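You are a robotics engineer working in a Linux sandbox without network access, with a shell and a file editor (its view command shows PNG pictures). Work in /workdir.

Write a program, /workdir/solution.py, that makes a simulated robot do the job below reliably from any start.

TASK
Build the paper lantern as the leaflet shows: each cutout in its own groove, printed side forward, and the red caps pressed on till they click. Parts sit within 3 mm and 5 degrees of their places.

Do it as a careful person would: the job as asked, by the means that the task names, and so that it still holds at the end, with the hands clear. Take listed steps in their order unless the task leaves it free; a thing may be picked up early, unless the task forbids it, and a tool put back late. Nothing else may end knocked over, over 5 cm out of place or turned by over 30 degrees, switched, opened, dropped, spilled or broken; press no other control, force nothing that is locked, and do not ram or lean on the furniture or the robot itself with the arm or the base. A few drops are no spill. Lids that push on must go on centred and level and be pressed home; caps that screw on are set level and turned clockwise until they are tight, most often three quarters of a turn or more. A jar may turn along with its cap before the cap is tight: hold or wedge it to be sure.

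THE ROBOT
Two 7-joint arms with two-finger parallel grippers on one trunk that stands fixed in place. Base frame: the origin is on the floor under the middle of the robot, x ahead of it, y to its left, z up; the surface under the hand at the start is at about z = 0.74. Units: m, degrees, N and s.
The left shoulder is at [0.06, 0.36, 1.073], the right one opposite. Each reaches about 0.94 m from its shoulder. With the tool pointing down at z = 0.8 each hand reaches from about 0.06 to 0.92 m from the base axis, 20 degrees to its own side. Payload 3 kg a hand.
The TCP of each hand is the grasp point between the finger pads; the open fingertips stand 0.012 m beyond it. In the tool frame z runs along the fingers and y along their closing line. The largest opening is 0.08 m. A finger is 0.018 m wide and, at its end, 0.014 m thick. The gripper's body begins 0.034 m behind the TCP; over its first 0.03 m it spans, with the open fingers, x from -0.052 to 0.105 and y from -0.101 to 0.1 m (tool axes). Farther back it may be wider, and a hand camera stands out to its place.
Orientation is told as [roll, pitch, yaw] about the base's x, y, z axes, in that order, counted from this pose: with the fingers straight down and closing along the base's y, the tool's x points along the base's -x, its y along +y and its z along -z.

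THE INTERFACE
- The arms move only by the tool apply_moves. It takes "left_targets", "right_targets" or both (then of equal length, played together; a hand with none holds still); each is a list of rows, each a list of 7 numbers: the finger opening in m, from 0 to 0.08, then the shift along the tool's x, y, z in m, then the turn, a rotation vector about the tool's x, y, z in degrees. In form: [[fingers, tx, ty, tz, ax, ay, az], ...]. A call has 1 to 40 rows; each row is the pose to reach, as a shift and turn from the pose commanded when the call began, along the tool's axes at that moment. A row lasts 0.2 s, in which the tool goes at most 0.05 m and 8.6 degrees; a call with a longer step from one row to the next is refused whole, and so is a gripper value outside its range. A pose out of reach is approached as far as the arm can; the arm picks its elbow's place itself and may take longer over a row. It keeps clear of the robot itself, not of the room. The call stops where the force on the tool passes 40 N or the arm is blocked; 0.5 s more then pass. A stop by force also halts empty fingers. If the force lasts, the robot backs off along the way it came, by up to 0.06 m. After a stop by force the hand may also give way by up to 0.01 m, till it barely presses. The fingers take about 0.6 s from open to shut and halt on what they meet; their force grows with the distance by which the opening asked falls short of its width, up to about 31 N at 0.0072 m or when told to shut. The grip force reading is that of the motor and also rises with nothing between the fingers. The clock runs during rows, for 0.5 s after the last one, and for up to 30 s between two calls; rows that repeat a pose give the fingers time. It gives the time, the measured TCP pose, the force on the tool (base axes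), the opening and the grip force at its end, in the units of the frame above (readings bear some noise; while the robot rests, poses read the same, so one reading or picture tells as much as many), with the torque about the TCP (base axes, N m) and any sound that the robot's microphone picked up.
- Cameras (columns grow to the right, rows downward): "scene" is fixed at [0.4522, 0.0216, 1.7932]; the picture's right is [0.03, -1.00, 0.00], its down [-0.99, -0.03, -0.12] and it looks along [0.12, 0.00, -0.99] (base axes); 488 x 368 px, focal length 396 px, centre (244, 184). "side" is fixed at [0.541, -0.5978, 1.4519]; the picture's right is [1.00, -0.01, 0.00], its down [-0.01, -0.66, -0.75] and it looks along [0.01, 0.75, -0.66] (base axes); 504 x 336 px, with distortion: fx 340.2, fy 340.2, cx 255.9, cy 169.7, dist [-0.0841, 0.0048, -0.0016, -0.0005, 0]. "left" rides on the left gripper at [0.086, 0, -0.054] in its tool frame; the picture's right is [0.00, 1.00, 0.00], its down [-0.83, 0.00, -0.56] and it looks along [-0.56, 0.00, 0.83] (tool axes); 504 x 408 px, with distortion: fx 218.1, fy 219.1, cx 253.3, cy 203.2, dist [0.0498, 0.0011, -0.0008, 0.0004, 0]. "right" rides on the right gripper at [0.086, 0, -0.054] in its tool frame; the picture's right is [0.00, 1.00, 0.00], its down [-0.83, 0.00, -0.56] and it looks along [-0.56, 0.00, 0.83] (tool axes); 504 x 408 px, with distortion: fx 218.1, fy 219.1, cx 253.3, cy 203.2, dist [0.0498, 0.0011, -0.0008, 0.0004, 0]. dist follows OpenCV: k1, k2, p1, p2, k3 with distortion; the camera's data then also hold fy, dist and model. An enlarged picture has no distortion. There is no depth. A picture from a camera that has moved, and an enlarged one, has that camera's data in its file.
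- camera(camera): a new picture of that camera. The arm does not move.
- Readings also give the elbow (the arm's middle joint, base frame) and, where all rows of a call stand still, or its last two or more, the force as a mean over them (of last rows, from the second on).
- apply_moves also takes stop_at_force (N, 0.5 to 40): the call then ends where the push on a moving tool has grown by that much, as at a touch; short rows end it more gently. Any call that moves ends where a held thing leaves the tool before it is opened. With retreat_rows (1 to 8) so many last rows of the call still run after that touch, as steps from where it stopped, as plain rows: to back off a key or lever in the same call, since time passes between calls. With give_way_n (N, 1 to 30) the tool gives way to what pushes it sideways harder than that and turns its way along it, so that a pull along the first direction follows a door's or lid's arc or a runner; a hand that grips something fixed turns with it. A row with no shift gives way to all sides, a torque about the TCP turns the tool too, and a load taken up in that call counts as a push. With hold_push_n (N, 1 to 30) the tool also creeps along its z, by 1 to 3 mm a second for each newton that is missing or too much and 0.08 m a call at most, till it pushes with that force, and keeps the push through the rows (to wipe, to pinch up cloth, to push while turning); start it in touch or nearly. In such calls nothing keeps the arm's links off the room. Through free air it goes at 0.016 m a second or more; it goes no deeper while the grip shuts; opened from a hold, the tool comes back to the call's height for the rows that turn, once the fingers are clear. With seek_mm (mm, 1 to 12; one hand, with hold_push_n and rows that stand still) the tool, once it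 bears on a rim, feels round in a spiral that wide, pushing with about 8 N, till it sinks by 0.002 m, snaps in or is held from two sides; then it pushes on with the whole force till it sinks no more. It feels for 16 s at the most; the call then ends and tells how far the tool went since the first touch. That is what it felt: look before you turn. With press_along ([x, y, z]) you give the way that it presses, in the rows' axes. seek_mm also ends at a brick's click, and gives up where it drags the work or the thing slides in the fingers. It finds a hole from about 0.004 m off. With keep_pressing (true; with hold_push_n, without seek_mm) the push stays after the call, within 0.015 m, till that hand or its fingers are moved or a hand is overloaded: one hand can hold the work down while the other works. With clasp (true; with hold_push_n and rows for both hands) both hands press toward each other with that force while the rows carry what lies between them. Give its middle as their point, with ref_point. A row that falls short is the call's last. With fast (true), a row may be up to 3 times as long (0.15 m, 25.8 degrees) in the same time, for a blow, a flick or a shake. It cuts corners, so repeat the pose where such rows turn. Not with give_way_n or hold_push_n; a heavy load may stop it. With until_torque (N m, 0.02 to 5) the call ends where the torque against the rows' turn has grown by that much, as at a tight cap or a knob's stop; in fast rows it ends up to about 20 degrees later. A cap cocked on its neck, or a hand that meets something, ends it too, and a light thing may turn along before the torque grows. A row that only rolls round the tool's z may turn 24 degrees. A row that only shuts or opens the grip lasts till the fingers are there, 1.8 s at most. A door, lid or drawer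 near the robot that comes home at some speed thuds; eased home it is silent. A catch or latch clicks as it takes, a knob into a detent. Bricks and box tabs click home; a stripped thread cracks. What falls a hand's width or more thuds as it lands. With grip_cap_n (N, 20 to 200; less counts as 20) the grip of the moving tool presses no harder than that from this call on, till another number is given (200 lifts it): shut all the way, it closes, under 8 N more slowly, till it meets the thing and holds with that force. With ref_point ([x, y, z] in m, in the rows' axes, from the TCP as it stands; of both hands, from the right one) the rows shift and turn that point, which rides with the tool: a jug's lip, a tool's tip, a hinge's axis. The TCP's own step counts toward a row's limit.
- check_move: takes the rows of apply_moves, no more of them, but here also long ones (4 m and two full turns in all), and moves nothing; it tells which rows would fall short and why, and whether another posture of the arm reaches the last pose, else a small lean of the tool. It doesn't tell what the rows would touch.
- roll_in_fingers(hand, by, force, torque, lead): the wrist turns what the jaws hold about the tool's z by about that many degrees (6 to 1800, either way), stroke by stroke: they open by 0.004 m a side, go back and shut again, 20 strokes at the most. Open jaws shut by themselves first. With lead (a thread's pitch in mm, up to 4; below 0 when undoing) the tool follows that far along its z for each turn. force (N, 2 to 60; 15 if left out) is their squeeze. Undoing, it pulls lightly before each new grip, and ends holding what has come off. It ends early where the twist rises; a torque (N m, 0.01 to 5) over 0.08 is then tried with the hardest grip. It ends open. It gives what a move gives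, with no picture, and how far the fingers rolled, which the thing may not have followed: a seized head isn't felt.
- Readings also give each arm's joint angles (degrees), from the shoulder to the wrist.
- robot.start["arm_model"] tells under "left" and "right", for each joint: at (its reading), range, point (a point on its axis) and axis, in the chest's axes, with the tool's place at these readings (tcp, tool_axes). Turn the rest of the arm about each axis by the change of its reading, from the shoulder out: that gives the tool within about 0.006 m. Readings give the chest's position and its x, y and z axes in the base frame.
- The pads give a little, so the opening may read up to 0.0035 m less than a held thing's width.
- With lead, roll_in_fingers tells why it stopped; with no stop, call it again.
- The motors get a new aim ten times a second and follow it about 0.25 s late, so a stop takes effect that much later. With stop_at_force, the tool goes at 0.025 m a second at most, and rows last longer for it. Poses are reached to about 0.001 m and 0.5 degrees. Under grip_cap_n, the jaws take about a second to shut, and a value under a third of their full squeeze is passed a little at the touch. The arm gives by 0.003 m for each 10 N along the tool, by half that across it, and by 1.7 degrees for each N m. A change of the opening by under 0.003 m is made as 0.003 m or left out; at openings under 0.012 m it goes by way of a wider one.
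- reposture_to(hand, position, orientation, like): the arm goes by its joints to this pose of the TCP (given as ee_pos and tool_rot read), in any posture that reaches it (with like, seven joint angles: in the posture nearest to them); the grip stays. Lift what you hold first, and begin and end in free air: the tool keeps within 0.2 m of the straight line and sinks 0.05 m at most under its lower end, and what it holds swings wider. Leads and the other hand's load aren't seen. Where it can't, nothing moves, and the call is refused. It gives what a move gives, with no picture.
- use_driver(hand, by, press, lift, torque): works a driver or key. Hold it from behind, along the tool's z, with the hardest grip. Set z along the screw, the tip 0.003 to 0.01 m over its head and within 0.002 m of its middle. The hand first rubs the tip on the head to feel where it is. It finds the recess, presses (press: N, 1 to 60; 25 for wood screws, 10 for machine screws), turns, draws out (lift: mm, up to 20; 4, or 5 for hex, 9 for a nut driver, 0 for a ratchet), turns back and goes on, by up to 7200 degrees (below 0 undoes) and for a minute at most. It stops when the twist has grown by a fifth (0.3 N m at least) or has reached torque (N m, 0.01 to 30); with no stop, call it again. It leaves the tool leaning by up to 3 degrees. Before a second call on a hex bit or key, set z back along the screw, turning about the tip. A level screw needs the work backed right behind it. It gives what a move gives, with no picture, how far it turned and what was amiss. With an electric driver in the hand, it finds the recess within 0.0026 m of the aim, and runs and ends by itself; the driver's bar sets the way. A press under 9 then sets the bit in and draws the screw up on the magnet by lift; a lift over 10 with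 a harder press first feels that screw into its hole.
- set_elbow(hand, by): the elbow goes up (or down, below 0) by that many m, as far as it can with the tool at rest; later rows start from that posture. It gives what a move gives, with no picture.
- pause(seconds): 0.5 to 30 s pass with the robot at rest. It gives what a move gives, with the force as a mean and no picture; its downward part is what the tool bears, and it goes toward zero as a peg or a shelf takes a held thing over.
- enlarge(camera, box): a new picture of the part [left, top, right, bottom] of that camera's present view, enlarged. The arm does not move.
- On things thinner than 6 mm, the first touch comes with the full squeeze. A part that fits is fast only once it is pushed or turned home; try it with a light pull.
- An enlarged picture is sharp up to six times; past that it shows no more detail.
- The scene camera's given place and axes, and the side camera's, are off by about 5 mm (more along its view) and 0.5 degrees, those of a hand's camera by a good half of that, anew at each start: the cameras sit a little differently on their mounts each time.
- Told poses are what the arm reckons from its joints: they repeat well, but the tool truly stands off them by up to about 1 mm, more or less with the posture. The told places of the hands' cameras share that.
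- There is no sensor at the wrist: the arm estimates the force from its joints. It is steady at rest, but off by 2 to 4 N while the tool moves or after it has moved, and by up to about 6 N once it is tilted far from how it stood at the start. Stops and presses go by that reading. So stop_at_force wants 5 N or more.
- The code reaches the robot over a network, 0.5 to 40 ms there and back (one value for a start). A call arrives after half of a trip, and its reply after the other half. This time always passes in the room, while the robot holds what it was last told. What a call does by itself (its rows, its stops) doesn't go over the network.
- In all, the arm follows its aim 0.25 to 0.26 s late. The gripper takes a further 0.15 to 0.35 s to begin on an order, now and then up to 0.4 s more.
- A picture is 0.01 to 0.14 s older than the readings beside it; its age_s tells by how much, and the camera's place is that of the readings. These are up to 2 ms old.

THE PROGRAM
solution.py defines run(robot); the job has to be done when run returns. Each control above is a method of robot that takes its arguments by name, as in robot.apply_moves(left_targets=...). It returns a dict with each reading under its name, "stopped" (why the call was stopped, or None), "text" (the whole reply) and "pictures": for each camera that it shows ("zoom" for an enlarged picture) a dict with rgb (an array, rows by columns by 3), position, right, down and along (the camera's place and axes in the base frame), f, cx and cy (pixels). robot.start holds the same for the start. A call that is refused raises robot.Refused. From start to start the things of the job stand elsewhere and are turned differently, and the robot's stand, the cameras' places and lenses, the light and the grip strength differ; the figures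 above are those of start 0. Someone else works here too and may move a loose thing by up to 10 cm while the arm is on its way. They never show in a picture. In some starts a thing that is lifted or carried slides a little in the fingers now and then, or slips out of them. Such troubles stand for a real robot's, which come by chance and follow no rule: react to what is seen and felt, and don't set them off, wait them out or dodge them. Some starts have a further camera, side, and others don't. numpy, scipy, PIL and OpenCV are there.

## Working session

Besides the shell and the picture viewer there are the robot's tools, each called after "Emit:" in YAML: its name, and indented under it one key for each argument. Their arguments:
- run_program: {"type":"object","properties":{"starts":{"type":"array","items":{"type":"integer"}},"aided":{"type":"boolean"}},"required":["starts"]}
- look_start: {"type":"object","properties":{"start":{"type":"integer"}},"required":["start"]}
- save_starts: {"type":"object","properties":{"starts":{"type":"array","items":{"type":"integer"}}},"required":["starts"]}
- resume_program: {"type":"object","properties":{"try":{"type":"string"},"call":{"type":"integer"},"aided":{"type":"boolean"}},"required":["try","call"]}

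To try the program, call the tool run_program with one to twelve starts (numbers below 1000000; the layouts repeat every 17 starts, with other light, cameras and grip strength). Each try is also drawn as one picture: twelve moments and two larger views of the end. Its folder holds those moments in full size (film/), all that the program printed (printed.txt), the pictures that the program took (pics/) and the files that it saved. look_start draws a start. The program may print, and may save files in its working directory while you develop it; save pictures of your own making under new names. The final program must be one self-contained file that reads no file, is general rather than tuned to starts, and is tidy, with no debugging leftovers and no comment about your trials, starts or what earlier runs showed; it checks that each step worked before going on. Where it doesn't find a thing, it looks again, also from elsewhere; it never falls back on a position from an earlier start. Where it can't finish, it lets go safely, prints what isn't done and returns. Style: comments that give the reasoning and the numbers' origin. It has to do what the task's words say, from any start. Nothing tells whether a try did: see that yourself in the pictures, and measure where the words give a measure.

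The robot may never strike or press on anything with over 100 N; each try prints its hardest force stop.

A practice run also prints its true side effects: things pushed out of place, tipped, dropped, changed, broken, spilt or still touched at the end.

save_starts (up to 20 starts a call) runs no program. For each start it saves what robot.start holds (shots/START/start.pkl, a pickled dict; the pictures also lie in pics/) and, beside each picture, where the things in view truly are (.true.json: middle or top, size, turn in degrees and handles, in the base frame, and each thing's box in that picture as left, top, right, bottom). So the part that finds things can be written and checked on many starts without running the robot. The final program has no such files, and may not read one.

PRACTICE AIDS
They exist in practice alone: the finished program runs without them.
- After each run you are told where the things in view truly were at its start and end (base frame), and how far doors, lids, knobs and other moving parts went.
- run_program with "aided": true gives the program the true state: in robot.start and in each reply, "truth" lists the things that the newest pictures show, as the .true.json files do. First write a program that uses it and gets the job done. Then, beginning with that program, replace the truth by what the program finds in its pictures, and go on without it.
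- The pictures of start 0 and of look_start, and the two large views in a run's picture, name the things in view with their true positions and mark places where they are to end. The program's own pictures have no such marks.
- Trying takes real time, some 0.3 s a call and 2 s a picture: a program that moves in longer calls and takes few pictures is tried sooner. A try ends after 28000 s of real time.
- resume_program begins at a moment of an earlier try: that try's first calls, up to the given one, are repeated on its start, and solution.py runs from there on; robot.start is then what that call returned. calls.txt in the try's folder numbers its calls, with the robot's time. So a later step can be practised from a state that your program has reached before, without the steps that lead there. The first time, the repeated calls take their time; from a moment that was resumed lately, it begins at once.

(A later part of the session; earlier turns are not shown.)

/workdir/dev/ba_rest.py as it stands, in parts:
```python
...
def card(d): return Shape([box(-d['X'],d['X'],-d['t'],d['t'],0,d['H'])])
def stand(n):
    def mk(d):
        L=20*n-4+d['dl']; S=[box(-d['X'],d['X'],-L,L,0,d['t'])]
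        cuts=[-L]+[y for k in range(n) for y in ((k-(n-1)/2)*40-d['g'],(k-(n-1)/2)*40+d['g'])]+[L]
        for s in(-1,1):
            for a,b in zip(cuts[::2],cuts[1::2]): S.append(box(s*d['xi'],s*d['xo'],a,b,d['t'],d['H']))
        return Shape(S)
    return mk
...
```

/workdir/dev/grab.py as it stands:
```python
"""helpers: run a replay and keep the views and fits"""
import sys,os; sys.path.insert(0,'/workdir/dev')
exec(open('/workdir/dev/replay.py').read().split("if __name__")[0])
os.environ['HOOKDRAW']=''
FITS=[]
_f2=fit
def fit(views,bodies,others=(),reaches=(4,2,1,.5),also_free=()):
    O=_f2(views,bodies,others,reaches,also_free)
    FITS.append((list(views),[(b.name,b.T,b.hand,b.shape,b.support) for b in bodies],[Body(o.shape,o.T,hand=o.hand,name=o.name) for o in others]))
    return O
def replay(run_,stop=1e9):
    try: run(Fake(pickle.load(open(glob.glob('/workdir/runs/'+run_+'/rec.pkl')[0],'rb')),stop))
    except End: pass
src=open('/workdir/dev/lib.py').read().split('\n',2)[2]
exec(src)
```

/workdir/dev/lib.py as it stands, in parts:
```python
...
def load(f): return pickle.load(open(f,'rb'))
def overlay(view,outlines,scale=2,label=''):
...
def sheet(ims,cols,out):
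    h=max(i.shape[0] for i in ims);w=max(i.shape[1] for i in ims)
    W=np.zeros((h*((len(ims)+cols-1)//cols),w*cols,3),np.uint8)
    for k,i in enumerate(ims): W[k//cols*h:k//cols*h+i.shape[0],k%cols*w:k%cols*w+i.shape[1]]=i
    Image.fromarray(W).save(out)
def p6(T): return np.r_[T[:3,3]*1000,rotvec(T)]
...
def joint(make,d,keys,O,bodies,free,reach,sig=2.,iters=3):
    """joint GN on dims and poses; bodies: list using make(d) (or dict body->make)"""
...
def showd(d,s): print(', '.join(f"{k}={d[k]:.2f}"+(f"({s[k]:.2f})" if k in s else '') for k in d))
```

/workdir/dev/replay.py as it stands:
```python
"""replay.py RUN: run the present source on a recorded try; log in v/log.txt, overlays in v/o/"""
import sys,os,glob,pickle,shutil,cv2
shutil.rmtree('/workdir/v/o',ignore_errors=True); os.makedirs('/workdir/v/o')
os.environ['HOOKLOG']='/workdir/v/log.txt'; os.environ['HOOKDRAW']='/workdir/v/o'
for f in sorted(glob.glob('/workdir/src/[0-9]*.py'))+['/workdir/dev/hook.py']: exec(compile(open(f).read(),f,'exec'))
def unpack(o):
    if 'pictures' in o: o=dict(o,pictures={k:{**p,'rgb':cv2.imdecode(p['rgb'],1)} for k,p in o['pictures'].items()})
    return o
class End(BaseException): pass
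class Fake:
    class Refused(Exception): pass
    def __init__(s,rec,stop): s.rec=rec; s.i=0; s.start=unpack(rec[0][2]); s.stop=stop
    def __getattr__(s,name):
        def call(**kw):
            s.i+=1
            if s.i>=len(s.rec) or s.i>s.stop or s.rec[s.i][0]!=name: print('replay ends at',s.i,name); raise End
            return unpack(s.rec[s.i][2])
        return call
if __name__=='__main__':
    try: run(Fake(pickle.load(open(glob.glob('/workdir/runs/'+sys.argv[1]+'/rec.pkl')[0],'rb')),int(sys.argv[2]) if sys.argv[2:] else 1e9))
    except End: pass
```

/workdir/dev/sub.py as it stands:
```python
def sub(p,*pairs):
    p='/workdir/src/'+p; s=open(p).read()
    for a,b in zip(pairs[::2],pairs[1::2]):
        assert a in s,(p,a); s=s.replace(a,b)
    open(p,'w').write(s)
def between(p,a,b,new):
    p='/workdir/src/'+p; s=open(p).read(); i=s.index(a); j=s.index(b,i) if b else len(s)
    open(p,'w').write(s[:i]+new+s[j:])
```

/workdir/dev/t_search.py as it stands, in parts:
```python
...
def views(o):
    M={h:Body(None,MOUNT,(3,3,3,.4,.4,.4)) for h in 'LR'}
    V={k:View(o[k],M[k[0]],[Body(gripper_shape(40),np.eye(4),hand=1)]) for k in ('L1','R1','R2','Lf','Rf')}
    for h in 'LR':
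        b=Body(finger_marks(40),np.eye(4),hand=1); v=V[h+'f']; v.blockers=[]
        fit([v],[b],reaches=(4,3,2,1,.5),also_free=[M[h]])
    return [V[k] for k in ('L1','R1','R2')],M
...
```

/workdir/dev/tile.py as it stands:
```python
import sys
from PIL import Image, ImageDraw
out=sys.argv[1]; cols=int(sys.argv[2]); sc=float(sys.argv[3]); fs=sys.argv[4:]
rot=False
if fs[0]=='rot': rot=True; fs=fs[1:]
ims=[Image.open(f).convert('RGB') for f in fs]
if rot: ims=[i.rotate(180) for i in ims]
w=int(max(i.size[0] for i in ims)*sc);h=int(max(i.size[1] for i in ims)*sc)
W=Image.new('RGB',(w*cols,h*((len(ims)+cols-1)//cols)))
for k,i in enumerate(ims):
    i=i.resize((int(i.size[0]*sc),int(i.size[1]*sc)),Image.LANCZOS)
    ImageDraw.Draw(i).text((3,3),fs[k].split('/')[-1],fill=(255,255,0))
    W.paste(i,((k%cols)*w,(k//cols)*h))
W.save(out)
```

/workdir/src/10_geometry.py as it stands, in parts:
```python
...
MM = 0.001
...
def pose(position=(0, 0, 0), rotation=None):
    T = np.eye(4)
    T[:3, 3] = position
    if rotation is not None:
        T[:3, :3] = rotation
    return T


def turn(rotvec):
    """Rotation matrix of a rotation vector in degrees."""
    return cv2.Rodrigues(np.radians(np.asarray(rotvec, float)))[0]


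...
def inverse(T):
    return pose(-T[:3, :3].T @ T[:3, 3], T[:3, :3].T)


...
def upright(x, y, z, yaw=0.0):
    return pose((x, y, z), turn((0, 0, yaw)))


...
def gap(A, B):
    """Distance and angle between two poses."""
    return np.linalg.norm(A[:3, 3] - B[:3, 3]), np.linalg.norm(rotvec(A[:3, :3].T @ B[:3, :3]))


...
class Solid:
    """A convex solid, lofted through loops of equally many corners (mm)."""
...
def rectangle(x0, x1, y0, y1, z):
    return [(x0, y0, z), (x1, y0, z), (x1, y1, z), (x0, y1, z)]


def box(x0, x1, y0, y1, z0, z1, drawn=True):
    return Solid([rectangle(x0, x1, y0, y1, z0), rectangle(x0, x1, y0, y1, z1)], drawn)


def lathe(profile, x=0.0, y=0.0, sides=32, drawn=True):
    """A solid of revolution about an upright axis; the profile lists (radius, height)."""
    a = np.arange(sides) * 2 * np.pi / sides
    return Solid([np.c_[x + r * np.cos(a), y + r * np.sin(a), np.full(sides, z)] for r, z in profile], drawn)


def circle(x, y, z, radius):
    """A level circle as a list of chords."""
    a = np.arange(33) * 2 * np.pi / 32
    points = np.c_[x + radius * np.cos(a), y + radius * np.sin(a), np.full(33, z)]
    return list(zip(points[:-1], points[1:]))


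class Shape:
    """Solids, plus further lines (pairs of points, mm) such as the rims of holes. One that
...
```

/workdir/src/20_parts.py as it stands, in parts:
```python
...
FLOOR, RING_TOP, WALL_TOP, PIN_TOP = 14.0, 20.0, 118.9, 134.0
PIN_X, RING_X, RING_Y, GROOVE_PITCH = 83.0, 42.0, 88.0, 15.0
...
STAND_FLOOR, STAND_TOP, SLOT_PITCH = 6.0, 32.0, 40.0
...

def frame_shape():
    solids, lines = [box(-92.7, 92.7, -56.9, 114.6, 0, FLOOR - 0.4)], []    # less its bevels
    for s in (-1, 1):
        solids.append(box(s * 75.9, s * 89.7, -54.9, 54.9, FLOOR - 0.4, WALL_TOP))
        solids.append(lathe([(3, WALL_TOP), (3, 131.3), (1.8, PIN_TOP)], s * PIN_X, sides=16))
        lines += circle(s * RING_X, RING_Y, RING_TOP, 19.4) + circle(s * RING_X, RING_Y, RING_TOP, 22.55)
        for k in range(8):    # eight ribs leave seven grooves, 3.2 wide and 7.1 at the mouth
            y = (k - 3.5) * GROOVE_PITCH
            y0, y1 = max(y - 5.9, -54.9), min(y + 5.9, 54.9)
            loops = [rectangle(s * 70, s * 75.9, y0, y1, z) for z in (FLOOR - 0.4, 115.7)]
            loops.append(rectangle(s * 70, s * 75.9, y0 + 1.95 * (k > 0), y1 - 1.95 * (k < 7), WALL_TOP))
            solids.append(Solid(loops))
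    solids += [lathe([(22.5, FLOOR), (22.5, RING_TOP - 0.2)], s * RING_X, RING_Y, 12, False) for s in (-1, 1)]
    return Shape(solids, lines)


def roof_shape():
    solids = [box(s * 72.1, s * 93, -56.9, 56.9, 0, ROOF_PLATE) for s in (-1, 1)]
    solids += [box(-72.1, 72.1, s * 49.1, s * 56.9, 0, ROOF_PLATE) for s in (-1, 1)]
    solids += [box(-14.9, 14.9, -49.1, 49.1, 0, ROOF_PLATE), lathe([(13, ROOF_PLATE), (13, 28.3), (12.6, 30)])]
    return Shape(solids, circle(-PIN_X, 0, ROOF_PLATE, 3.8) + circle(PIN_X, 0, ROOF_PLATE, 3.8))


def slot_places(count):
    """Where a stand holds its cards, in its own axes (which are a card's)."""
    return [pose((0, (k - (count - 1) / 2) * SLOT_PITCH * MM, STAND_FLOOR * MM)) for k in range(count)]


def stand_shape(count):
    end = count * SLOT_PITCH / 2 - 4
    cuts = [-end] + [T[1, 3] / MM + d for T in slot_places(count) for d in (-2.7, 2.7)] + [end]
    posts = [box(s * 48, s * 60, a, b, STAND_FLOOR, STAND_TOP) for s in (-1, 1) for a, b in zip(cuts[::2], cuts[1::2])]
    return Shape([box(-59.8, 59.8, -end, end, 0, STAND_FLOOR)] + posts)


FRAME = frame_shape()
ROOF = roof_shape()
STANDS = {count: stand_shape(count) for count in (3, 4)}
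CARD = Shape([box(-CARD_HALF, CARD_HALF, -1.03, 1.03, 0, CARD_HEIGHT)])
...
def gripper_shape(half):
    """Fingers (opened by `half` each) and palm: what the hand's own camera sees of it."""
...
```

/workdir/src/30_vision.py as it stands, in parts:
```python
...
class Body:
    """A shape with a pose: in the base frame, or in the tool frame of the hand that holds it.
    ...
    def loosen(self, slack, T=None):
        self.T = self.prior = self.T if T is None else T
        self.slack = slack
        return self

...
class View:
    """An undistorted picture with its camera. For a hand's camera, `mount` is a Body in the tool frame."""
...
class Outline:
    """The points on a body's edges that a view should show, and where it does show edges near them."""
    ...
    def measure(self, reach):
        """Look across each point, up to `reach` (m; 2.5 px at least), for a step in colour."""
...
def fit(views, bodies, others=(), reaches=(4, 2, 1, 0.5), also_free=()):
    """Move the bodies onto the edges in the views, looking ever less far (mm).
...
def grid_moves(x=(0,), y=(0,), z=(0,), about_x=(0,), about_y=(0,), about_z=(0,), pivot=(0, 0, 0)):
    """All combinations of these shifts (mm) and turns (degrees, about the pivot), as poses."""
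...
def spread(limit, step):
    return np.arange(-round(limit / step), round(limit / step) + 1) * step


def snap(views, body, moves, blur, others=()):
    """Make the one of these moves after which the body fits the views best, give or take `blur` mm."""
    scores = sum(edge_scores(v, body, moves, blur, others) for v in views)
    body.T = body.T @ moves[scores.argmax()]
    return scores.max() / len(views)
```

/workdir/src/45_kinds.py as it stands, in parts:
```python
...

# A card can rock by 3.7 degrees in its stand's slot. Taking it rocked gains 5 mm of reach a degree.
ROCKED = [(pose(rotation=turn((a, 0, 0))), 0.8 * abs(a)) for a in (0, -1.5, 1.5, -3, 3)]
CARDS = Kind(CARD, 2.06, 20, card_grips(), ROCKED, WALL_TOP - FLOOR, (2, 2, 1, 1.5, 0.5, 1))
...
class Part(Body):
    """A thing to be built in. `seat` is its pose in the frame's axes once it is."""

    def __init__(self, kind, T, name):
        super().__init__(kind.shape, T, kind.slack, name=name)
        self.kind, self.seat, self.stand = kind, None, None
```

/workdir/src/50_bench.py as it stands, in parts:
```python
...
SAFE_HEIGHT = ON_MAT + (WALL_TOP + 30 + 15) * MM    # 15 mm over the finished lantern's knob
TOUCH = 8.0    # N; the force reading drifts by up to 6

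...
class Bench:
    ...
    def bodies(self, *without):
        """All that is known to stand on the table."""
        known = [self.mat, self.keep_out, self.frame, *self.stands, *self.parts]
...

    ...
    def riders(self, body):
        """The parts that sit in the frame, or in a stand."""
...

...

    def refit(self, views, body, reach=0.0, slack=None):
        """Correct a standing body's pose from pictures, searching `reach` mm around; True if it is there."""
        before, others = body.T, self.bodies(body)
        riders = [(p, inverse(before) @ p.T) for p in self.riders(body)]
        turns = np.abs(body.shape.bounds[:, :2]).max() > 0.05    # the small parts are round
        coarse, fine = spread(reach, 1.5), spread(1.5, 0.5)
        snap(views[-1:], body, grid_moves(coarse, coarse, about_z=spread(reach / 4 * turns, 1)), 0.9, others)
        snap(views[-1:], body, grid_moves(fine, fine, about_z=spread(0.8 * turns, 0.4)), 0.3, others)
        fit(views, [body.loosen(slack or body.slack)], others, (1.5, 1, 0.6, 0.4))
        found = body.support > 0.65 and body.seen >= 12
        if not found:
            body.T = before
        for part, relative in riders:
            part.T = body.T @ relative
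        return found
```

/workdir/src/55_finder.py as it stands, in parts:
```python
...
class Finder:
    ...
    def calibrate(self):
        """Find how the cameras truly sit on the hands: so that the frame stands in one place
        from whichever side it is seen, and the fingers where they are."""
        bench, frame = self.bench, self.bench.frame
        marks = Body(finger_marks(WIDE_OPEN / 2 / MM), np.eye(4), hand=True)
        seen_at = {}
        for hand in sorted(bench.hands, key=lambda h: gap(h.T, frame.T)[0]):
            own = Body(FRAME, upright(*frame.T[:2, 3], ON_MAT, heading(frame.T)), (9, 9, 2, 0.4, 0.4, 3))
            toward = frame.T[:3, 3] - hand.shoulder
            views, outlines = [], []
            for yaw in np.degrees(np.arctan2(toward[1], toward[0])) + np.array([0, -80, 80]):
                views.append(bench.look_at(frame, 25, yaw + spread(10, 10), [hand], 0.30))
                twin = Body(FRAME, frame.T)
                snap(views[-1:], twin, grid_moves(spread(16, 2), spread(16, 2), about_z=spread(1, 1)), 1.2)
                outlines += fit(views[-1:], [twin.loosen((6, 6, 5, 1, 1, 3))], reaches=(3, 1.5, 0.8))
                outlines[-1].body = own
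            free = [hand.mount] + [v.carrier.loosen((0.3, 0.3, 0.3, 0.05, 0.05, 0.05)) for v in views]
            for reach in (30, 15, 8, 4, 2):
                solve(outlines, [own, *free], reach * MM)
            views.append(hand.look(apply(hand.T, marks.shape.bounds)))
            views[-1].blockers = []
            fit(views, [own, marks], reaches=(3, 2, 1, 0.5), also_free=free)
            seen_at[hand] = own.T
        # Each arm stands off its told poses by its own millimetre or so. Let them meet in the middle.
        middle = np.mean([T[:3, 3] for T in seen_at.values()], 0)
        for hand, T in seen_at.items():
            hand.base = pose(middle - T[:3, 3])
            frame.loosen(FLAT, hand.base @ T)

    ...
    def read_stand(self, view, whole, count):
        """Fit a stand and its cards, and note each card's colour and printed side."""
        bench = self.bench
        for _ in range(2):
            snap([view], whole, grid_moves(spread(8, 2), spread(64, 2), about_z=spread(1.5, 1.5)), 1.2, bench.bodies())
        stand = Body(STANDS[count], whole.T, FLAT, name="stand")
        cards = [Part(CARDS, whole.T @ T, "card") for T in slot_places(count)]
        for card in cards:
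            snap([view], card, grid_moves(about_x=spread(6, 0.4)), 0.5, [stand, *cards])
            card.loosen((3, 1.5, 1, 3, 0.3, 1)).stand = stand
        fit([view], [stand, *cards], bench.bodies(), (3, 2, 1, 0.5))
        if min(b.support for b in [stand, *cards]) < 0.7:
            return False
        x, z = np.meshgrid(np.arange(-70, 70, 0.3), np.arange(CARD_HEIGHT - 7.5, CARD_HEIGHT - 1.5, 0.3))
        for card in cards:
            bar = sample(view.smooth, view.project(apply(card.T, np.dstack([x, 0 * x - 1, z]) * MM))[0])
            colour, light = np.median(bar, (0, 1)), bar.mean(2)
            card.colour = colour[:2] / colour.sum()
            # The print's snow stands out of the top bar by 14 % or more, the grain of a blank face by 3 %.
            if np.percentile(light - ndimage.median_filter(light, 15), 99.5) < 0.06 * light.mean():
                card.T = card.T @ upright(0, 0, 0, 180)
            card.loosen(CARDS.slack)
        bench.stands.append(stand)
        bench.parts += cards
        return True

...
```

View /workdir/v/t.png

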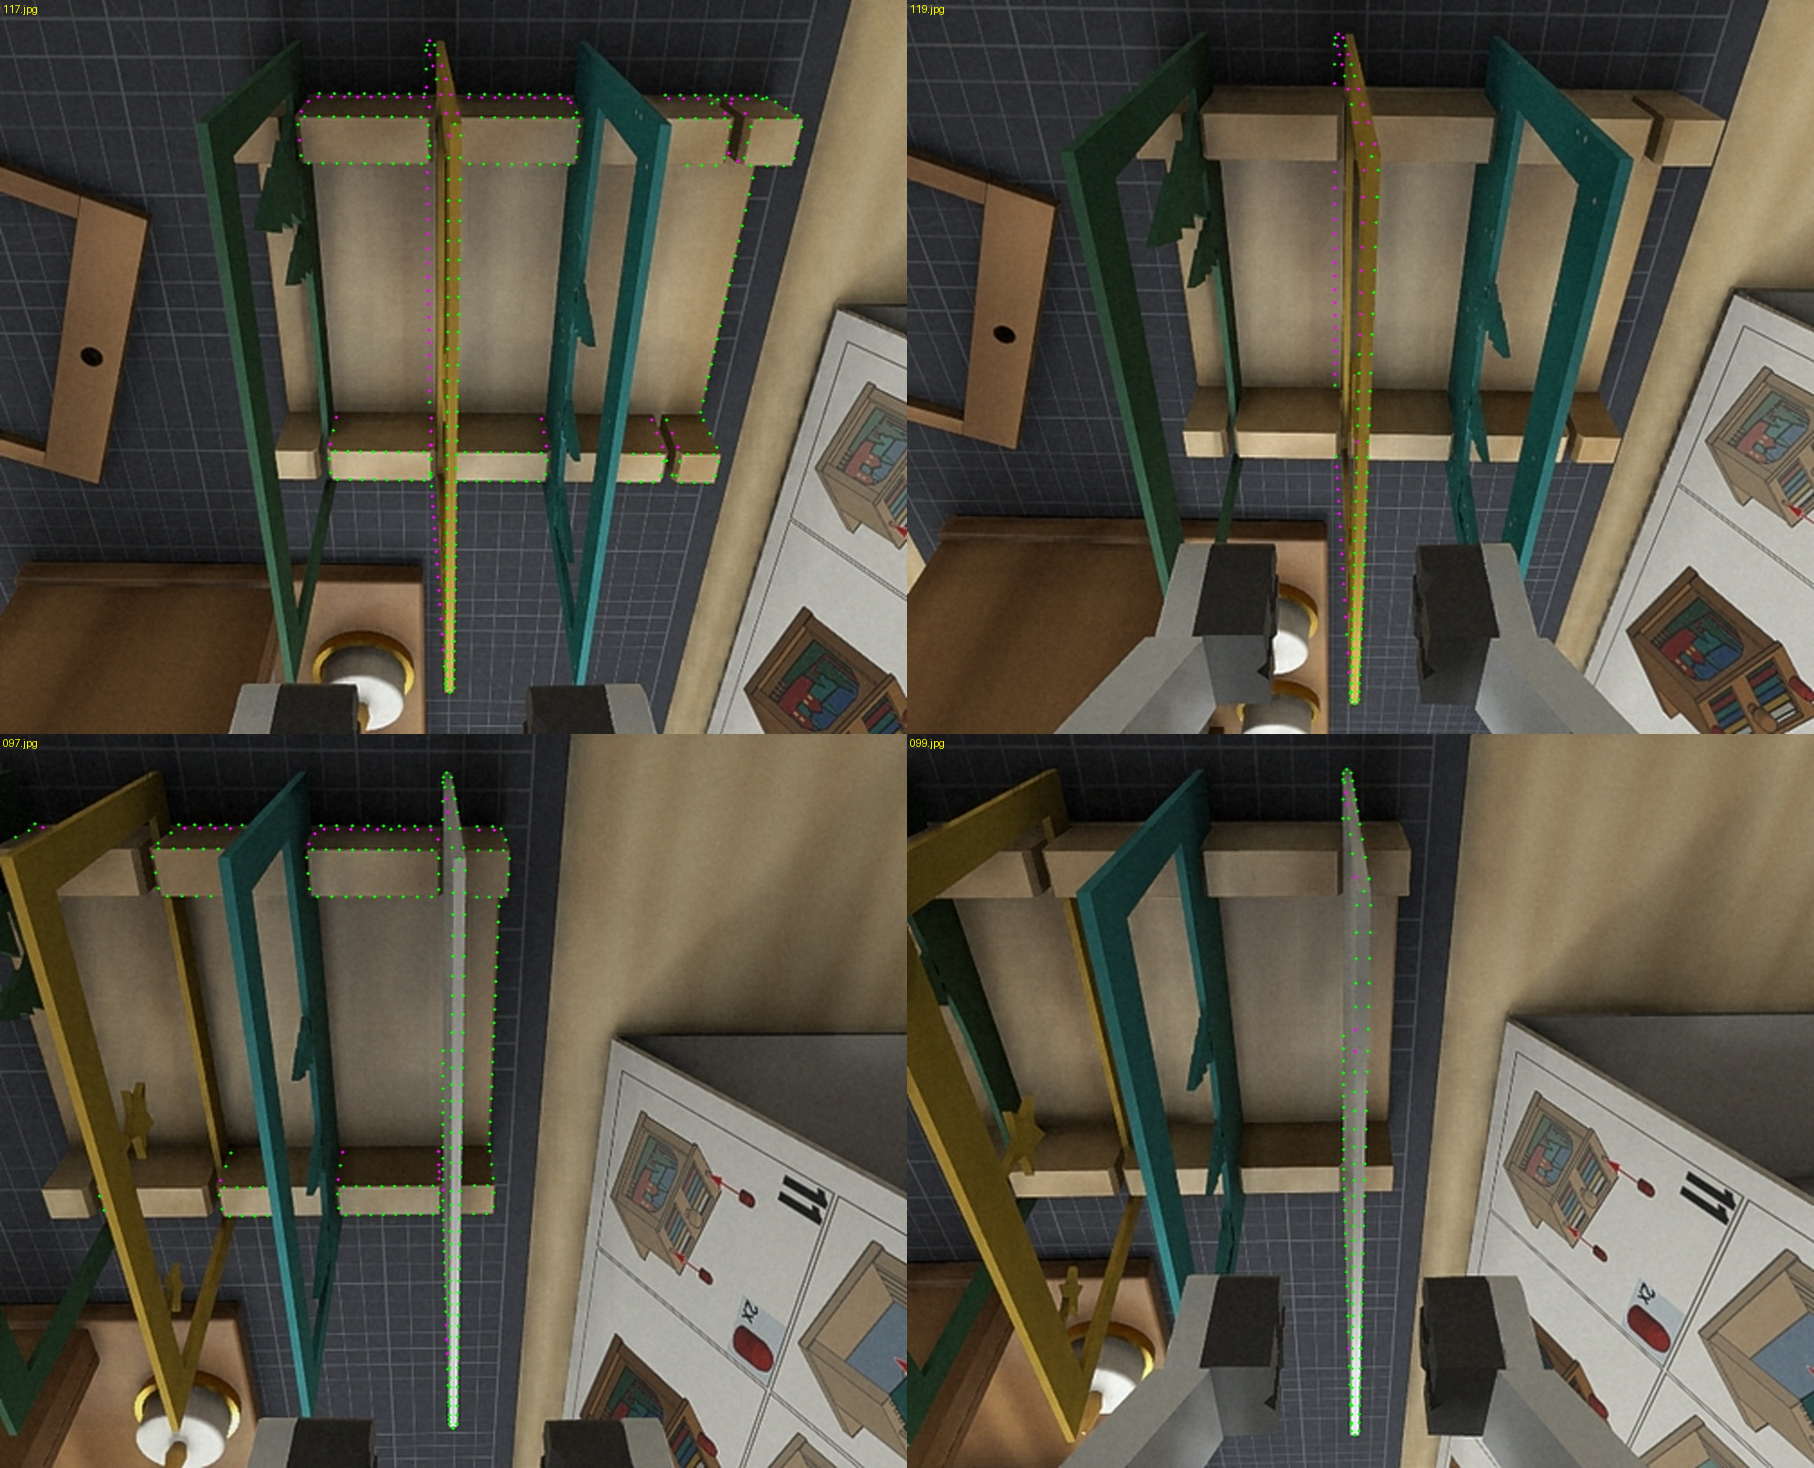

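```bash
cd /workdir; python dev/tile.py v/t.png 3 0.55 v/o/037.jpg v/o/039.jpg v/o/032.jpg; cat start0/pics/000_scene.true.json 2>/dev/null | head -c 600; ls start0 start0/pics shots/0
```

```text
shots/0:
pics
start.pkl

start0:
pics

start0/pics:
000_left.json
000_left.png
000_right.json
000_right.png
000_scene.json
000_scene.png
000_side.json
000_side.png
```

View /workdir/v/t.png

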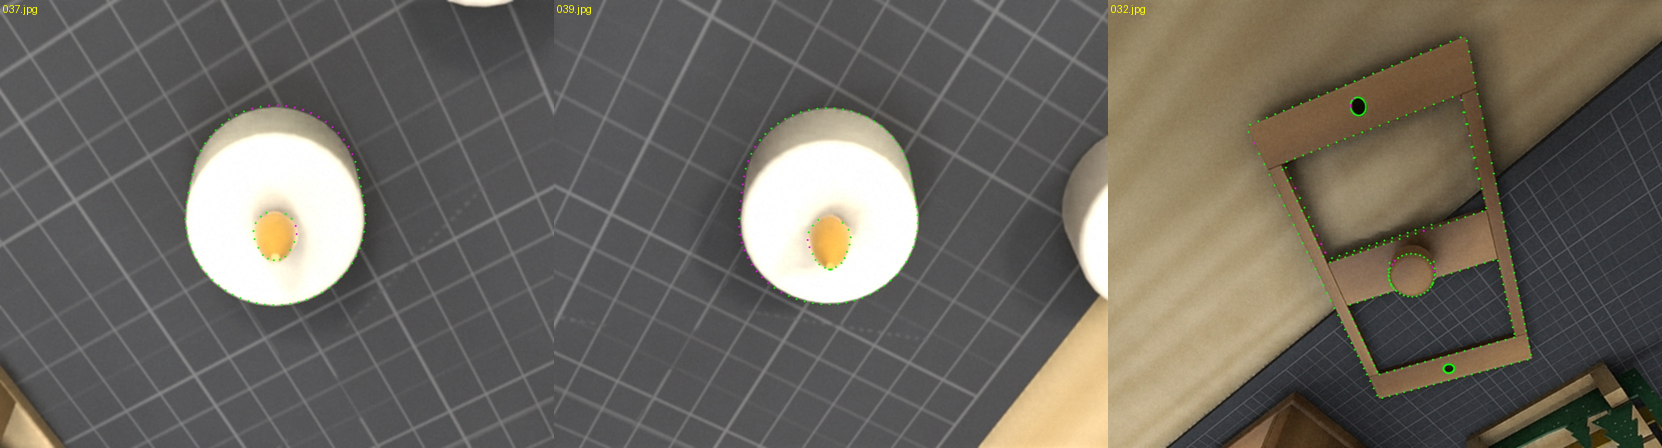

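```bash
cd /workdir; cat > dev/t1.py <<'E'
exec(open('/workdir/dev/grab.py').read())
rec=pickle.load(open(glob.glob('/workdir/runs/011_start0/rec.pkl')[0],'rb'))
ims=[]
for n,box_ in ((119,(400,30,500,110)),(117,(380,40,480,120)),(117,(340,205,440,285))):
    im=unpack(rec[n][2])['pictures']['zoom']['rgb']
    ims.append(cv2.resize(im[box_[1]:box_[3],box_[0]:box_[2]],None,fx=6,fy=6,interpolation=cv2.INTER_CUBIC))
sheet(ims,3,'/workdir/v/t.png')
E
python dev/t1.py
```

```text
(no output)
```

View /workdir/v/t.png

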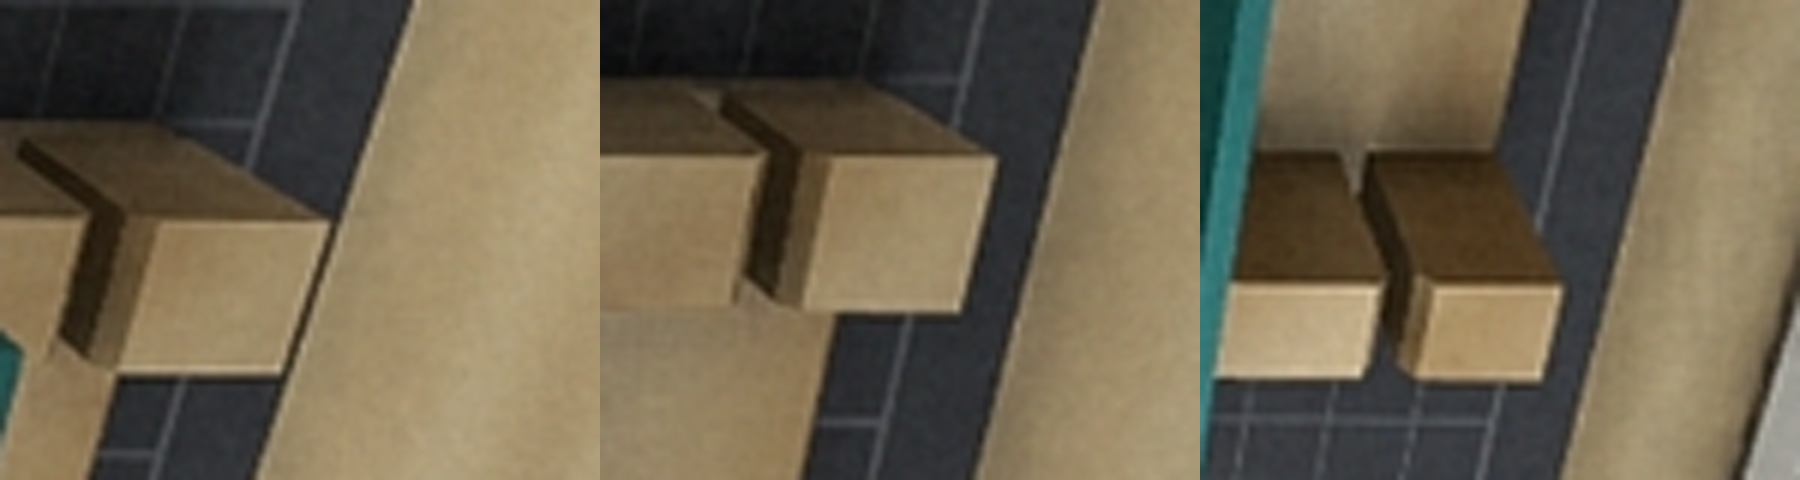

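```bash
cd /workdir; cat > /tmp/e.py <<'E'
exec(open('/workdir/dev/sub.py').read())
between('20_parts.py','def frame_shape():','def roof_shape():','''def rib(x0, x1, y0, y1, z0, z1, bevels, depth):
    """A post whose top is bevelled toward -y and +y, to lead a card in."""
    return Solid([rectangle(x0, x1, y0, y1, z0), rectangle(x0, x1, y0, y1, z1 - depth),
                  rectangle(x0, x1, y0 + bevels[0], y1 - bevels[1], z1)])


def frame_shape():
    solids, lines = [box(-92.7, 92.7, -56.9, 114.6, 0, FLOOR - 0.4)], []    # less its bevels
    for s in (-1, 1):
        solids.append(box(s * 75.9, s * 89.7, -54.9, 54.9, FLOOR - 0.4, WALL_TOP))
        solids.append(lathe([(3, WALL_TOP), (3, 131.3), (1.8, PIN_TOP)], s * PIN_X, sides=16))
        lines += circle(s * RING_X, RING_Y, RING_TOP, 19.4) + circle(s * RING_X, RING_Y, RING_TOP, 22.55)
        for k in range(8):    # eight ribs leave seven grooves, 3.2 wide and 7.1 at the mouth
            y = (k - 3.5) * GROOVE_PITCH
            solids.append(rib(s * 70, s * 75.9, max(y - 5.9, -54.9), min(y + 5.9, 54.9), FLOOR - 0.4, WALL_TOP,
                              (1.95 * (k > 0), 1.95 * (k < 7)), 3.2))
    solids += [lathe([(22.5, FLOOR), (22.5, RING_TOP - 0.2)], s * RING_X, RING_Y, 12, False) for s in (-1, 1)]
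    return Shape(solids, lines)


''')
between('20_parts.py','def stand_shape(count):','FRAME = ','''def stand_shape(count):
    """A plate with two rows of posts. The slots are 3 wide, and 5.4 at the mouth."""
    end = count * SLOT_PITCH / 2 - 4
    cuts = [-end] + [T[1, 3] / MM + d for T in slot_places(count) for d in (-1.5, 1.5)] + [end]
    posts = [rib(s * 48, s * 60, a, b, STAND_FLOOR, STAND_TOP, (1.2 * (a > -end), 1.2 * (b < end)), 2.5)
             for s in (-1, 1) for a, b in zip(cuts[::2], cuts[1::2])]
    return Shape([box(-59.8, 59.8, -end, end, 0, STAND_FLOOR)] + posts)


''')
sub('45_kinds.py',"rock by 3.7 degrees","rock by 2.3 degrees","(0, -1.5, 1.5, -3, 3)","(0, -1.2, 1.2, -2.3, 2.3)",
 "self.kind, self.seat, self.stand = kind, None, None","self.kind, self.seat, self.stand, self.slot = kind, None, None, None",
 '`seat` is its pose in the frame\'s axes once it is."""','`seat` is its pose in the frame\'s axes once it is;\n    `slot` is a card\'s pose in the axes of its `stand` till it is taken."""')
between('50_bench.py','    def refit(self',None,'''    def put(self, body, T):
        """Note a new pose of a body. What sits in it goes along."""
        change = T @ inverse(body.T)
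        for moved in [body, *self.riders(body)]:
            moved.T = change @ moved.T

    def refit(self, views, body, reach=0.0, slack=None):
        """Correct a standing body's pose from pictures, searching `reach` mm around; True if it is there."""
        others, twin = self.bodies(body), Body(body.shape, body.T, name=body.name)
        if getattr(body, "stand", None):
            # Seen edge-on, a card is a few thin lines. Its slot holds the foot, so only its lean is open.
            twin.T, slack, reaches = body.stand.T @ body.slot, (2, 0.4, 1, 1.5, 0.3, 0.4), (1, 0.6, 0.4)
            snap(views[-1:], twin, grid_moves(spread(4, 1), about_x=spread(4, 0.25)), 0.3, others)
        else:
            turns = np.abs(body.shape.bounds[:, :2]).max() > 0.05    # the small parts are round
            coarse, fine = spread(reach, 1.5), spread(1.5, 0.5)
            snap(views[-1:], twin, grid_moves(coarse, coarse, about_z=spread(reach / 4 * turns, 1)), 0.9, others)
            snap(views[-1:], twin, grid_moves(fine, fine, about_z=spread(0.8 * turns, 0.4)), 0.3, others)
            reaches = (1, 0.6, 0.4) if body.shape is CARD else (2.5, 1.5, 0.8, 0.4)
        # The last picture counts as it is told; those from other postures may be off by a little.
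        apart = [v.carrier.loosen(POSTURE) for v in views if gap(v.carrier.T, views[-1].carrier.T)[0] > 5 * MM]
        fit(views, [twin.loosen(slack or body.slack)], others, reaches, apart)
        found = twin.support > 0.65 and twin.seen >= 12
        if found:
            self.put(body, twin.T)
        return found
''')
sub('50_bench.py',"TOUCH = 8.0 ","POSTURE = (0.3, 0.3, 0.3, 0.05, 0.05, 0.05)    # slack of a told pose of the tool\nTOUCH = 8.0 ")
sub('55_finder.py',"v.carrier.loosen((0.3, 0.3, 0.3, 0.05, 0.05, 0.05))","v.carrier.loosen(POSTURE)",
"""        for card in cards:
            bar =""","""        for card, slot in zip(cards, slot_places(count)):
            bar =""",
"""            if np.percentile(light - ndimage.median_filter(light, 15), 99.5) < 0.06 * light.mean():
                card.T = card.T @ upright(0, 0, 0, 180)
            card.loosen(CARDS.slack)
""","""            blank = np.percentile(light - ndimage.median_filter(light, 15), 99.5) < 0.06 * light.mean()
            card.slot = slot @ upright(0, 0, 0, 180 * blank)
            card.loosen(CARDS.slack, card.T @ upright(0, 0, 0, 180 * blank))
""","grid_moves(about_x=spread(6, 0.4))","grid_moves(about_x=spread(4, 0.4))")
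E
python /tmp/e.py; python dev/replay.py 011_start0; grep -v "apply\|pause" v/log.txt | cut -c1-150 | awk 'NR>10' | grep -v "frame 0.9\|frame 1.0"
```

```text
replay ends at 111 enlarge
 26  46.0   fit [21, 23, 25, 26]  0.94/2436 moved [0.2 0.3 0.0][0.0 0.0 0.4] at [615.5 120.2 747.4] -89.9 tilt 0.1
 26  46.0   fit [21, 23, 25, 26]  1.00/35 moved [0.0 0.0 0.0][0.0 0.0 0.0] at [0.0 0.0 0.0] 0.0 tilt 180.0
 26  46.0 calibrate [-1.0 -2.3 -3.3][0.3 0.3 -0.3][-1.0 -0.1 0.1] [-2.4 1.7 2.0][0.1 0.3 -0.2][1.0 0.1 -0.1] cpu 1.7
 26  46.0   fit [3, 6, 9] mat 0.82/205 moved [0.6 0.3 -1.9][0.0 -0.1 0.1] at [689.7 120.6 738.1] 90.1 tilt 0.1
 28  50.7   fit [28] stand 0.97/97 moved [-0.1 0.7 -0.2][0.2 -0.0 0.0] at [756.7 -99.9 747.8] -90.0 tilt 0.2
 28  50.7   fit [28] card 1.00/130 moved [-0.0 0.7 -0.3][0.2 0.0 0.1] at [696.7 -100.0 753.7] -89.9 tilt 0.2
 28  50.7   fit [28] card 1.00/98 moved [-0.1 0.4 -0.6][-0.1 0.0 0.0] at [736.4 -99.9 753.4] -90.0 tilt 0.1
 28  50.7   fit [28] card 0.99/88 moved [-0.2 0.4 -0.4][-0.0 -0.0 -0.1] at [776.4 -99.8 753.6] -90.1 tilt 0.1
 28  50.7   fit [28] card 0.37/79 moved [2.9 0.0 -0.4][-0.7 0.1 -0.3] at [816.0 -102.9 753.6] -90.3 tilt 0.3
 28  50.7   fit [28] stand 0.97/97 moved [-0.1 0.7 -0.3][0.2 -0.0 0.0] at [736.7 -99.9 747.7] -90.0 tilt 0.2
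 28  50.7   fit [28] card 1.00/130 moved [-0.0 0.7 -0.3][0.2 0.0 0.1] at [696.7 -100.0 753.7] -89.9 tilt 0.2
 28  50.7   fit [28] card 1.00/98 moved [-0.1 0.4 -0.6][-0.1 0.0 0.0] at [736.4 -99.9 753.4] -90.0 tilt 0.1
 28  50.7   fit [28] card 0.99/88 moved [-0.2 0.4 -0.4][-0.0 -0.0 -0.1] at [776.4 -99.8 753.6] -90.1 tilt 0.1
 30  54.6   fit [30] stand 0.98/95 moved [-0.5 0.5 0.1][0.3 0.2 0.1] at [756.5 340.5 748.1] -89.9 tilt 0.4
 30  54.6   fit [30] card 0.99/131 moved [-0.3 0.4 -0.1][0.1 0.1 0.0] at [696.4 340.3 753.9] -90.0 tilt 0.2
 30  54.6   fit [30] card 1.00/100 moved [-0.3 -0.5 -0.3][-0.6 0.0 -0.0] at [735.5 340.3 753.8] -90.0 tilt 2.6
 30  54.6   fit [30] card 1.00/87 moved [-0.3 0.1 -0.2][-0.2 0.0 -0.0] at [776.1 340.3 753.8] -90.0 tilt 0.2
 30  54.6   fit [30] card 0.99/80 moved [-0.3 0.1 0.1][0.0 0.0 -0.2] at [816.1 340.3 754.1] -90.2 tilt 0.0
 30  54.6 examine roof
 32  58.2   fit [32] roof 0.70/434 moved [0.3 0.2 1.0][1.3 -0.1 -0.1] at [535.4 343.5 749.0] 158.9 tilt 4.1
 34  61.2   fit [32, 34] roof 0.61/961 moved [0.4 -0.1 -1.3][-1.5 -3.1 -0.0] at [535.1 343.7 747.7] 158.8 tilt 0.9
 34  61.2   fit [32, 34] roof 0.96/840 moved [-0.4 0.4 -1.3][0.2 -0.7 -0.4] at [534.9 343.3 746.4] 158.8 tilt 0.2
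 34  61.2 examine tealight
 37  68.1   fit [37] tealight 1.00/88 moved [0.0 -0.4 1.0][0.2 -0.1 0.0] at [602.5 -159.9 749.0] -0.0 tilt 0.2
 39  70.9   fit [37, 39] tealight 0.78/181 moved [-0.6 -0.7 2.1][0.8 0.0 0.0] at [601.9 -160.6 751.1] 0.0 tilt 1.0
 39  70.9   fit [37, 39] tealight 1.00/180 moved [-0.7 0.4 -2.2][-0.8 0.2 0.0] at [601.2 -160.1 748.9] 0.0 tilt 0.2
 39  70.9 examine tealight
 41  73.6   fit [41] tealight 1.00/88 moved [0.1 0.1 0.1][0.2 0.1 -0.0] at [538.6 -192.9 748.1] 0.0 tilt 0.3
 43  76.4   fit [41, 43] tealight 0.98/180 moved [-0.2 -0.3 0.7][0.2 -0.1 -0.0] at [538.4 -193.2 748.8] -0.0 tilt 0.4
 43  76.4   fit [41, 43] tealight 1.00/180 moved [-0.2 0.1 -0.7][-0.3 0.1 -0.0] at [538.2 -193.1 748.1] -0.0 tilt 0.1
 43  76.4 examine cap
 45  78.8   fit [45] cap 1.00/56 moved [-0.2 -0.3 0.4][0.2 0.1 -0.0] at [550.3 -62.6 748.4] 0.0 tilt 0.2
 47  81.5   fit [45, 47] cap 0.97/116 moved [-0.2 -0.3 0.5][0.4 0.2 0.0] at [550.2 -62.9 748.9] 0.0 tilt 0.6
 47  81.5   fit [45, 47] cap 1.00/114 moved [0.2 -0.1 -0.5][-0.2 -0.4 -0.0] at [550.4 -63.0 748.3] -0.0 tilt 0.3
 47  81.5 examine cap
 49  83.8   fit [49] cap 1.00/56 moved [-0.1 -0.0 1.0][0.5 -0.1 -0.0] at [700.5 -224.7 749.0] -0.0 tilt 0.5
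 51  86.5   fit [49, 51] cap 0.96/114 moved [-0.1 -0.1 0.0][-0.2 0.2 -0.0] at [700.4 -224.8 749.0] 0.0 tilt 0.3
 51  86.5   fit [49, 51] cap 1.00/114 moved [0.2 -0.0 -0.4][0.0 -0.4 -0.0] at [700.6 -224.8 748.6] -0.0 tilt 0.4
 51  86.5 plan tealight left cost 3.0 grasp [0.0 0.0 21.6] lean 8 seat [42.0 88.0 14.0] 0 cpu 1.4
 51  86.5 take 
 54  95.2   fit [54] tealight 1.00/95 moved [0.1 0.0 -0.4][0.0 -0.2 -0.0] at [538.3 -194.0 747.7] -0.0 tilt 0.2
 56 100.9   fit [54, 56] tealight 1.00/217 moved [0.3 0.2 0.3][-0.4 0.1 -0.0] at [538.1 -193.3 748.0] -0.0 tilt 0.2
 60 107.2 set_in left 
 63 109.8   fit [62, 63] tealight 0.98/107 moved [-0.1 -0.8 0.1][-1.4 -1.1 0.0] at [2.7 0.2 20.7] 70.1 tilt 7.6
 66 116.5   fit [65, 66] tealight 0.98/125 moved [0.4 0.8 0.6][0.9 -0.5 0.0] at [3.5 0.3 19.9] 70.2 tilt 8.6
 69 117.9   fit [68, 69] tealight 1.00/125 moved [-0.1 -0.4 -0.2][-0.5 0.2 0.0] at [3.2 0.3 20.2] 70.2 tilt 8.1
 74 122.9   fit [74] tealight 0.96/75 moved [0.0 0.2 0.0][-0.8 0.3 0.0] at [701.7 76.6 762.1] 20.1 tilt 0.6
 74 122.9 plan tealight left cost 4.6 grasp [0.0 0.0 20.5] lean 0 seat [-42.0 88.0 14.0] 20 cpu 0.7
 74 122.9 take 
 77 128.2   fit [77] tealight 1.00/92 moved [0.3 -0.4 -0.7][-0.3 -0.2 0.0] at [601.6 -160.6 748.2] 0.0 tilt 0.2
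 79 133.8   fit [77, 79] tealight 1.00/204 moved [0.1 0.2 0.1][-0.0 -0.2 0.0] at [601.2 -160.4 748.3] 0.0 tilt 0.3
 83 140.1 set_in left 
 86 142.9   fit [85, 86] tealight 0.99/105 moved [-0.2 0.0 -0.3][-0.3 -0.8 0.0] at [0.7 -0.1 20.5] 150.0 tilt 0.7
 89 149.6   fit [88, 89] frame 0.88/327 moved [0.1 -0.1 0.1][-0.1 -0.0 0.1] at [613.9 119.5 747.4] -90.0 tilt 0.0
 89 149.6   fit [88, 89] tealight 0.98/121 moved [0.1 0.1 0.0][0.1 -0.2 0.0] at [0.7 0.1 20.4] 150.0 tilt 0.9
 94 154.6   fit [94] tealight 0.99/71 moved [0.1 -0.1 0.2][-0.3 -0.6 0.0] at [702.5 160.4 761.9] -40.0 tilt 0.6
 94 154.6 plan diffuser left cost 5.7 grasp [15.0 2.1 101.0] lean 1 seat [0.0 45.0 14.0] 180 cpu 0.4
 94 154.6 take 
 97 158.8   fit [97] stand 0.84/164 moved [-0.9 -0.1 0.9][0.0 1.1 -0.0] at [755.9 341.3 749.0] -89.9 tilt 1.3
 97 158.8   fit [97] diffuser 0.95/114 moved [0.0 -0.1 -0.2][0.0 0.2 -0.1] at [815.9 340.3 755.2] 90.0 tilt 1.1
 99 161.8   fit [97, 99] diffuser 0.94/228 moved [0.0 0.1 -0.7][0.0 0.2 -0.1] at [815.7 340.3 754.7] 90.0 tilt 1.0
103 167.7 set_in left 
106 170.1   fit [105, 106] diffuser 0.97/147 moved [0.0 -0.1 0.3][-0.1 0.1 0.0] at [-14.9 0.1 99.2] -0.0 tilt 0.9
109 172.8   fit [108, 109] diffuser 0.97/151 moved [0.2 -0.0 0.2][0.0 -0.6 0.0] at [-14.6 0.1 99.0] -0.0 tilt 1.5
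110 174.0 Traceback (most recent call last):
  File "/workdir/dev/hook.py", line 65, in run
    _run(_Spy(robot))
    ~~~~^^^^^^^^^^^^^
  File "/workdir/src/60_builder.py", line 178, in run
    Builder(robot).build()
    ~~~~~~~~~~~~~~~~~~~~^^
  File "/workdir/src/60_builder.py", line 168, in build
    self.install(name, in_frame(0, (3 - i) * GROOVE_PITCH, FLOOR, (0, 180) if name == "diffuser" else (0,)))
    ~~~~~~~~~~~~^^^^^^^^^^^^^^^^^^^^^^^^^^^^^^^^^^^^^^^^^^^^^^^^^^^^^^^^^^^^^^^^^^^^^^^^^^^^^^^^^^^^^^^^^^^^
  File "/workdir/src/60_builder.py", line 160, in install
    self.set_in(plan.hand, seats)
    ~~~~~~~~~~~^^^^^^^^^^^^^^^^^^
  File "/workdir/dev/hook.py", line 50, in g
    t = _tm.process_time(); r = f(self, *a, **k)
                                ~^^^^^^^^^^^^^^^
  File "/workdir/src/60_builder.py", line 135, in set_in
    self.sight(hand, seat)
    ~~~~~~~~~~^^^^^^^^^^^^
  File "/workdir/src/60_builder.py", line 106, in sight
             ~~~~~~~~~^^^^^^^^^^^^^^^^^^^^^^^^^^^^^^^^^^^^^^^^^^^^^^^^^
  File "/workdir/src/40_arm.py", line 144, in look
    reply = self.robot.enlarge(camera=self.side, box=[int(round(v)) for v in (*low, *high)])
  File "/workdir/dev/hook.py", line 16, in call
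    o = getattr(s.r, name)(**kw); _ST['n'] += 1; _ST['t'] = o.get('time_s', _ST['t'])
  File "/workdir/dev/replay.py", line 16, in call
    if s.i>=len(s.rec) or s.i>s.stop or s.rec[s.i][0]!=name: print('replay ends at',s.i,name); raise End
                                                                                               ^^^^^^^^^
End

110 174.0 end cpu 21
```

```bash
cd /workdir; cat > dev/ba_stand.py <<'E'
exec(open('/workdir/dev/grab.py').read())
rec=pickle.load(open(glob.glob('/workdir/runs/011_start0/rec.pkl')[0],'rb'))
replay('011_start0',100)
V0=[f for f in FITS if f[1][0][0]=='stand']
left=V0[-1][0][0].mount
def view(n,mount=left,base=(-1,-.1,.1)):
    v=View(unpack(rec[n][2])['pictures']['zoom'],mount,[Body(gripper_shape(11),np.eye(4),hand=True)]); v.carrier.T=pose(np.array(base)*MM)@v.carrier.T; v.number=n; return v
for i,r in enumerate(rec):
    if r[0]=='enlarge' and i>90: print(i,r[1]['camera'][0],end=' ')
T=upright(.7558,.3403,.748,-90)
d=dict(px=60.,x0=48.,end=76.,fl=6.,top=32.,sl=1.5,bev=1.2,dep=2.5)
def make(d):
    end=d['end']; cuts=[-end]+[T[1,3]/MM+e for T in slot_places(4) for e in (-d['sl'],d['sl'])]+[end]
    posts=[rib(s*d['x0'],s*d['px'],a,b,d['fl'],d['top'],(d['bev']*(a>-end),d['bev']*(b<end)),d['dep']) for s in (-1,1) for a,b in zip(cuts[::2],cuts[1::2])]
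    return Shape([box(-d['px'],d['px'],-end,end,0,d['fl'])]+posts)
present={30:[0,1,2,3],97:[0,1,2,3],99:[0,1,2,3],117:[0,1,2],119:[0,1,2]}
import sys
for n in sys.argv[1:]: present[int(n)]=[0,2]
st=Body(make(d),T,(4,4,.3,.05,.05,2))
V=[view(n) for n in present]
for v in V: v.carrier.loosen((1,1,1,.1,.1,.1))
def cards(n): return [Body(Shape([box(-75,75,-1.6,1.6,0,104)]),st.T@slot_places(4)[k]@pose(rotation=turn((2.4*(k==1),0,0)))) for k in present[n]]
for reach in (2.5,1.5,1,1,.6,.6):
    O=[Outline(v,st,cards(v.number),4.) for v in V]
    for o in O:o.measure(reach*MM)
    s=joint(make,d,list(d),O,[st],[st]+[v.carrier for v in V],reach)
showd(d,s); print(p6(st.T)); print([p6(inverse(v.carrier.prior)@v.carrier.T) for v in V])
sheet([overlay(v,O,1.7) for v in V[1:5]],2,'/workdir/v/t.png')
E
python dev/ba_stand.py 2>&1 | tail -8
```

```text
replay ends at 101 apply_moves
94 l 97 l 99 l 105 l 106 l 108 l 109 l 114 l 117 l 119 l 125 l 126 l 128 l 129 l 134 l 137 l 139 l 145 l 146 l 148 l 149 l 154 l 157 l 159 l 165 l 166 l 168 l 169 l 174 l 178 r 180 r px=59.79(0.05), x0=47.90(0.05), end=75.91(0.05), fl=4.95(0.30), top=31.41(0.23), sl=1.52(0.08), bev=1.34(0.08), dep=2.73(0.27)
[755.68 340.14 748.15   0.02  -0.02 -90.  ]
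[array([ 0.14, -0.1 ,  0.93,  0.02,  0.06,  0.01]), array([ 0.06, -0.06, -0.01,  0.04, -0.03,  0.01]), array([-0.03,  0.04,  0.33,  0.02, -0.02, -0.  ]), array([ 0.02,  0.11,  0.1 , -0.  ,  0.07,  0.  ]), array([ 0.06,  0.05,  0.29, -0.01, -0.01, -0.02])]
```

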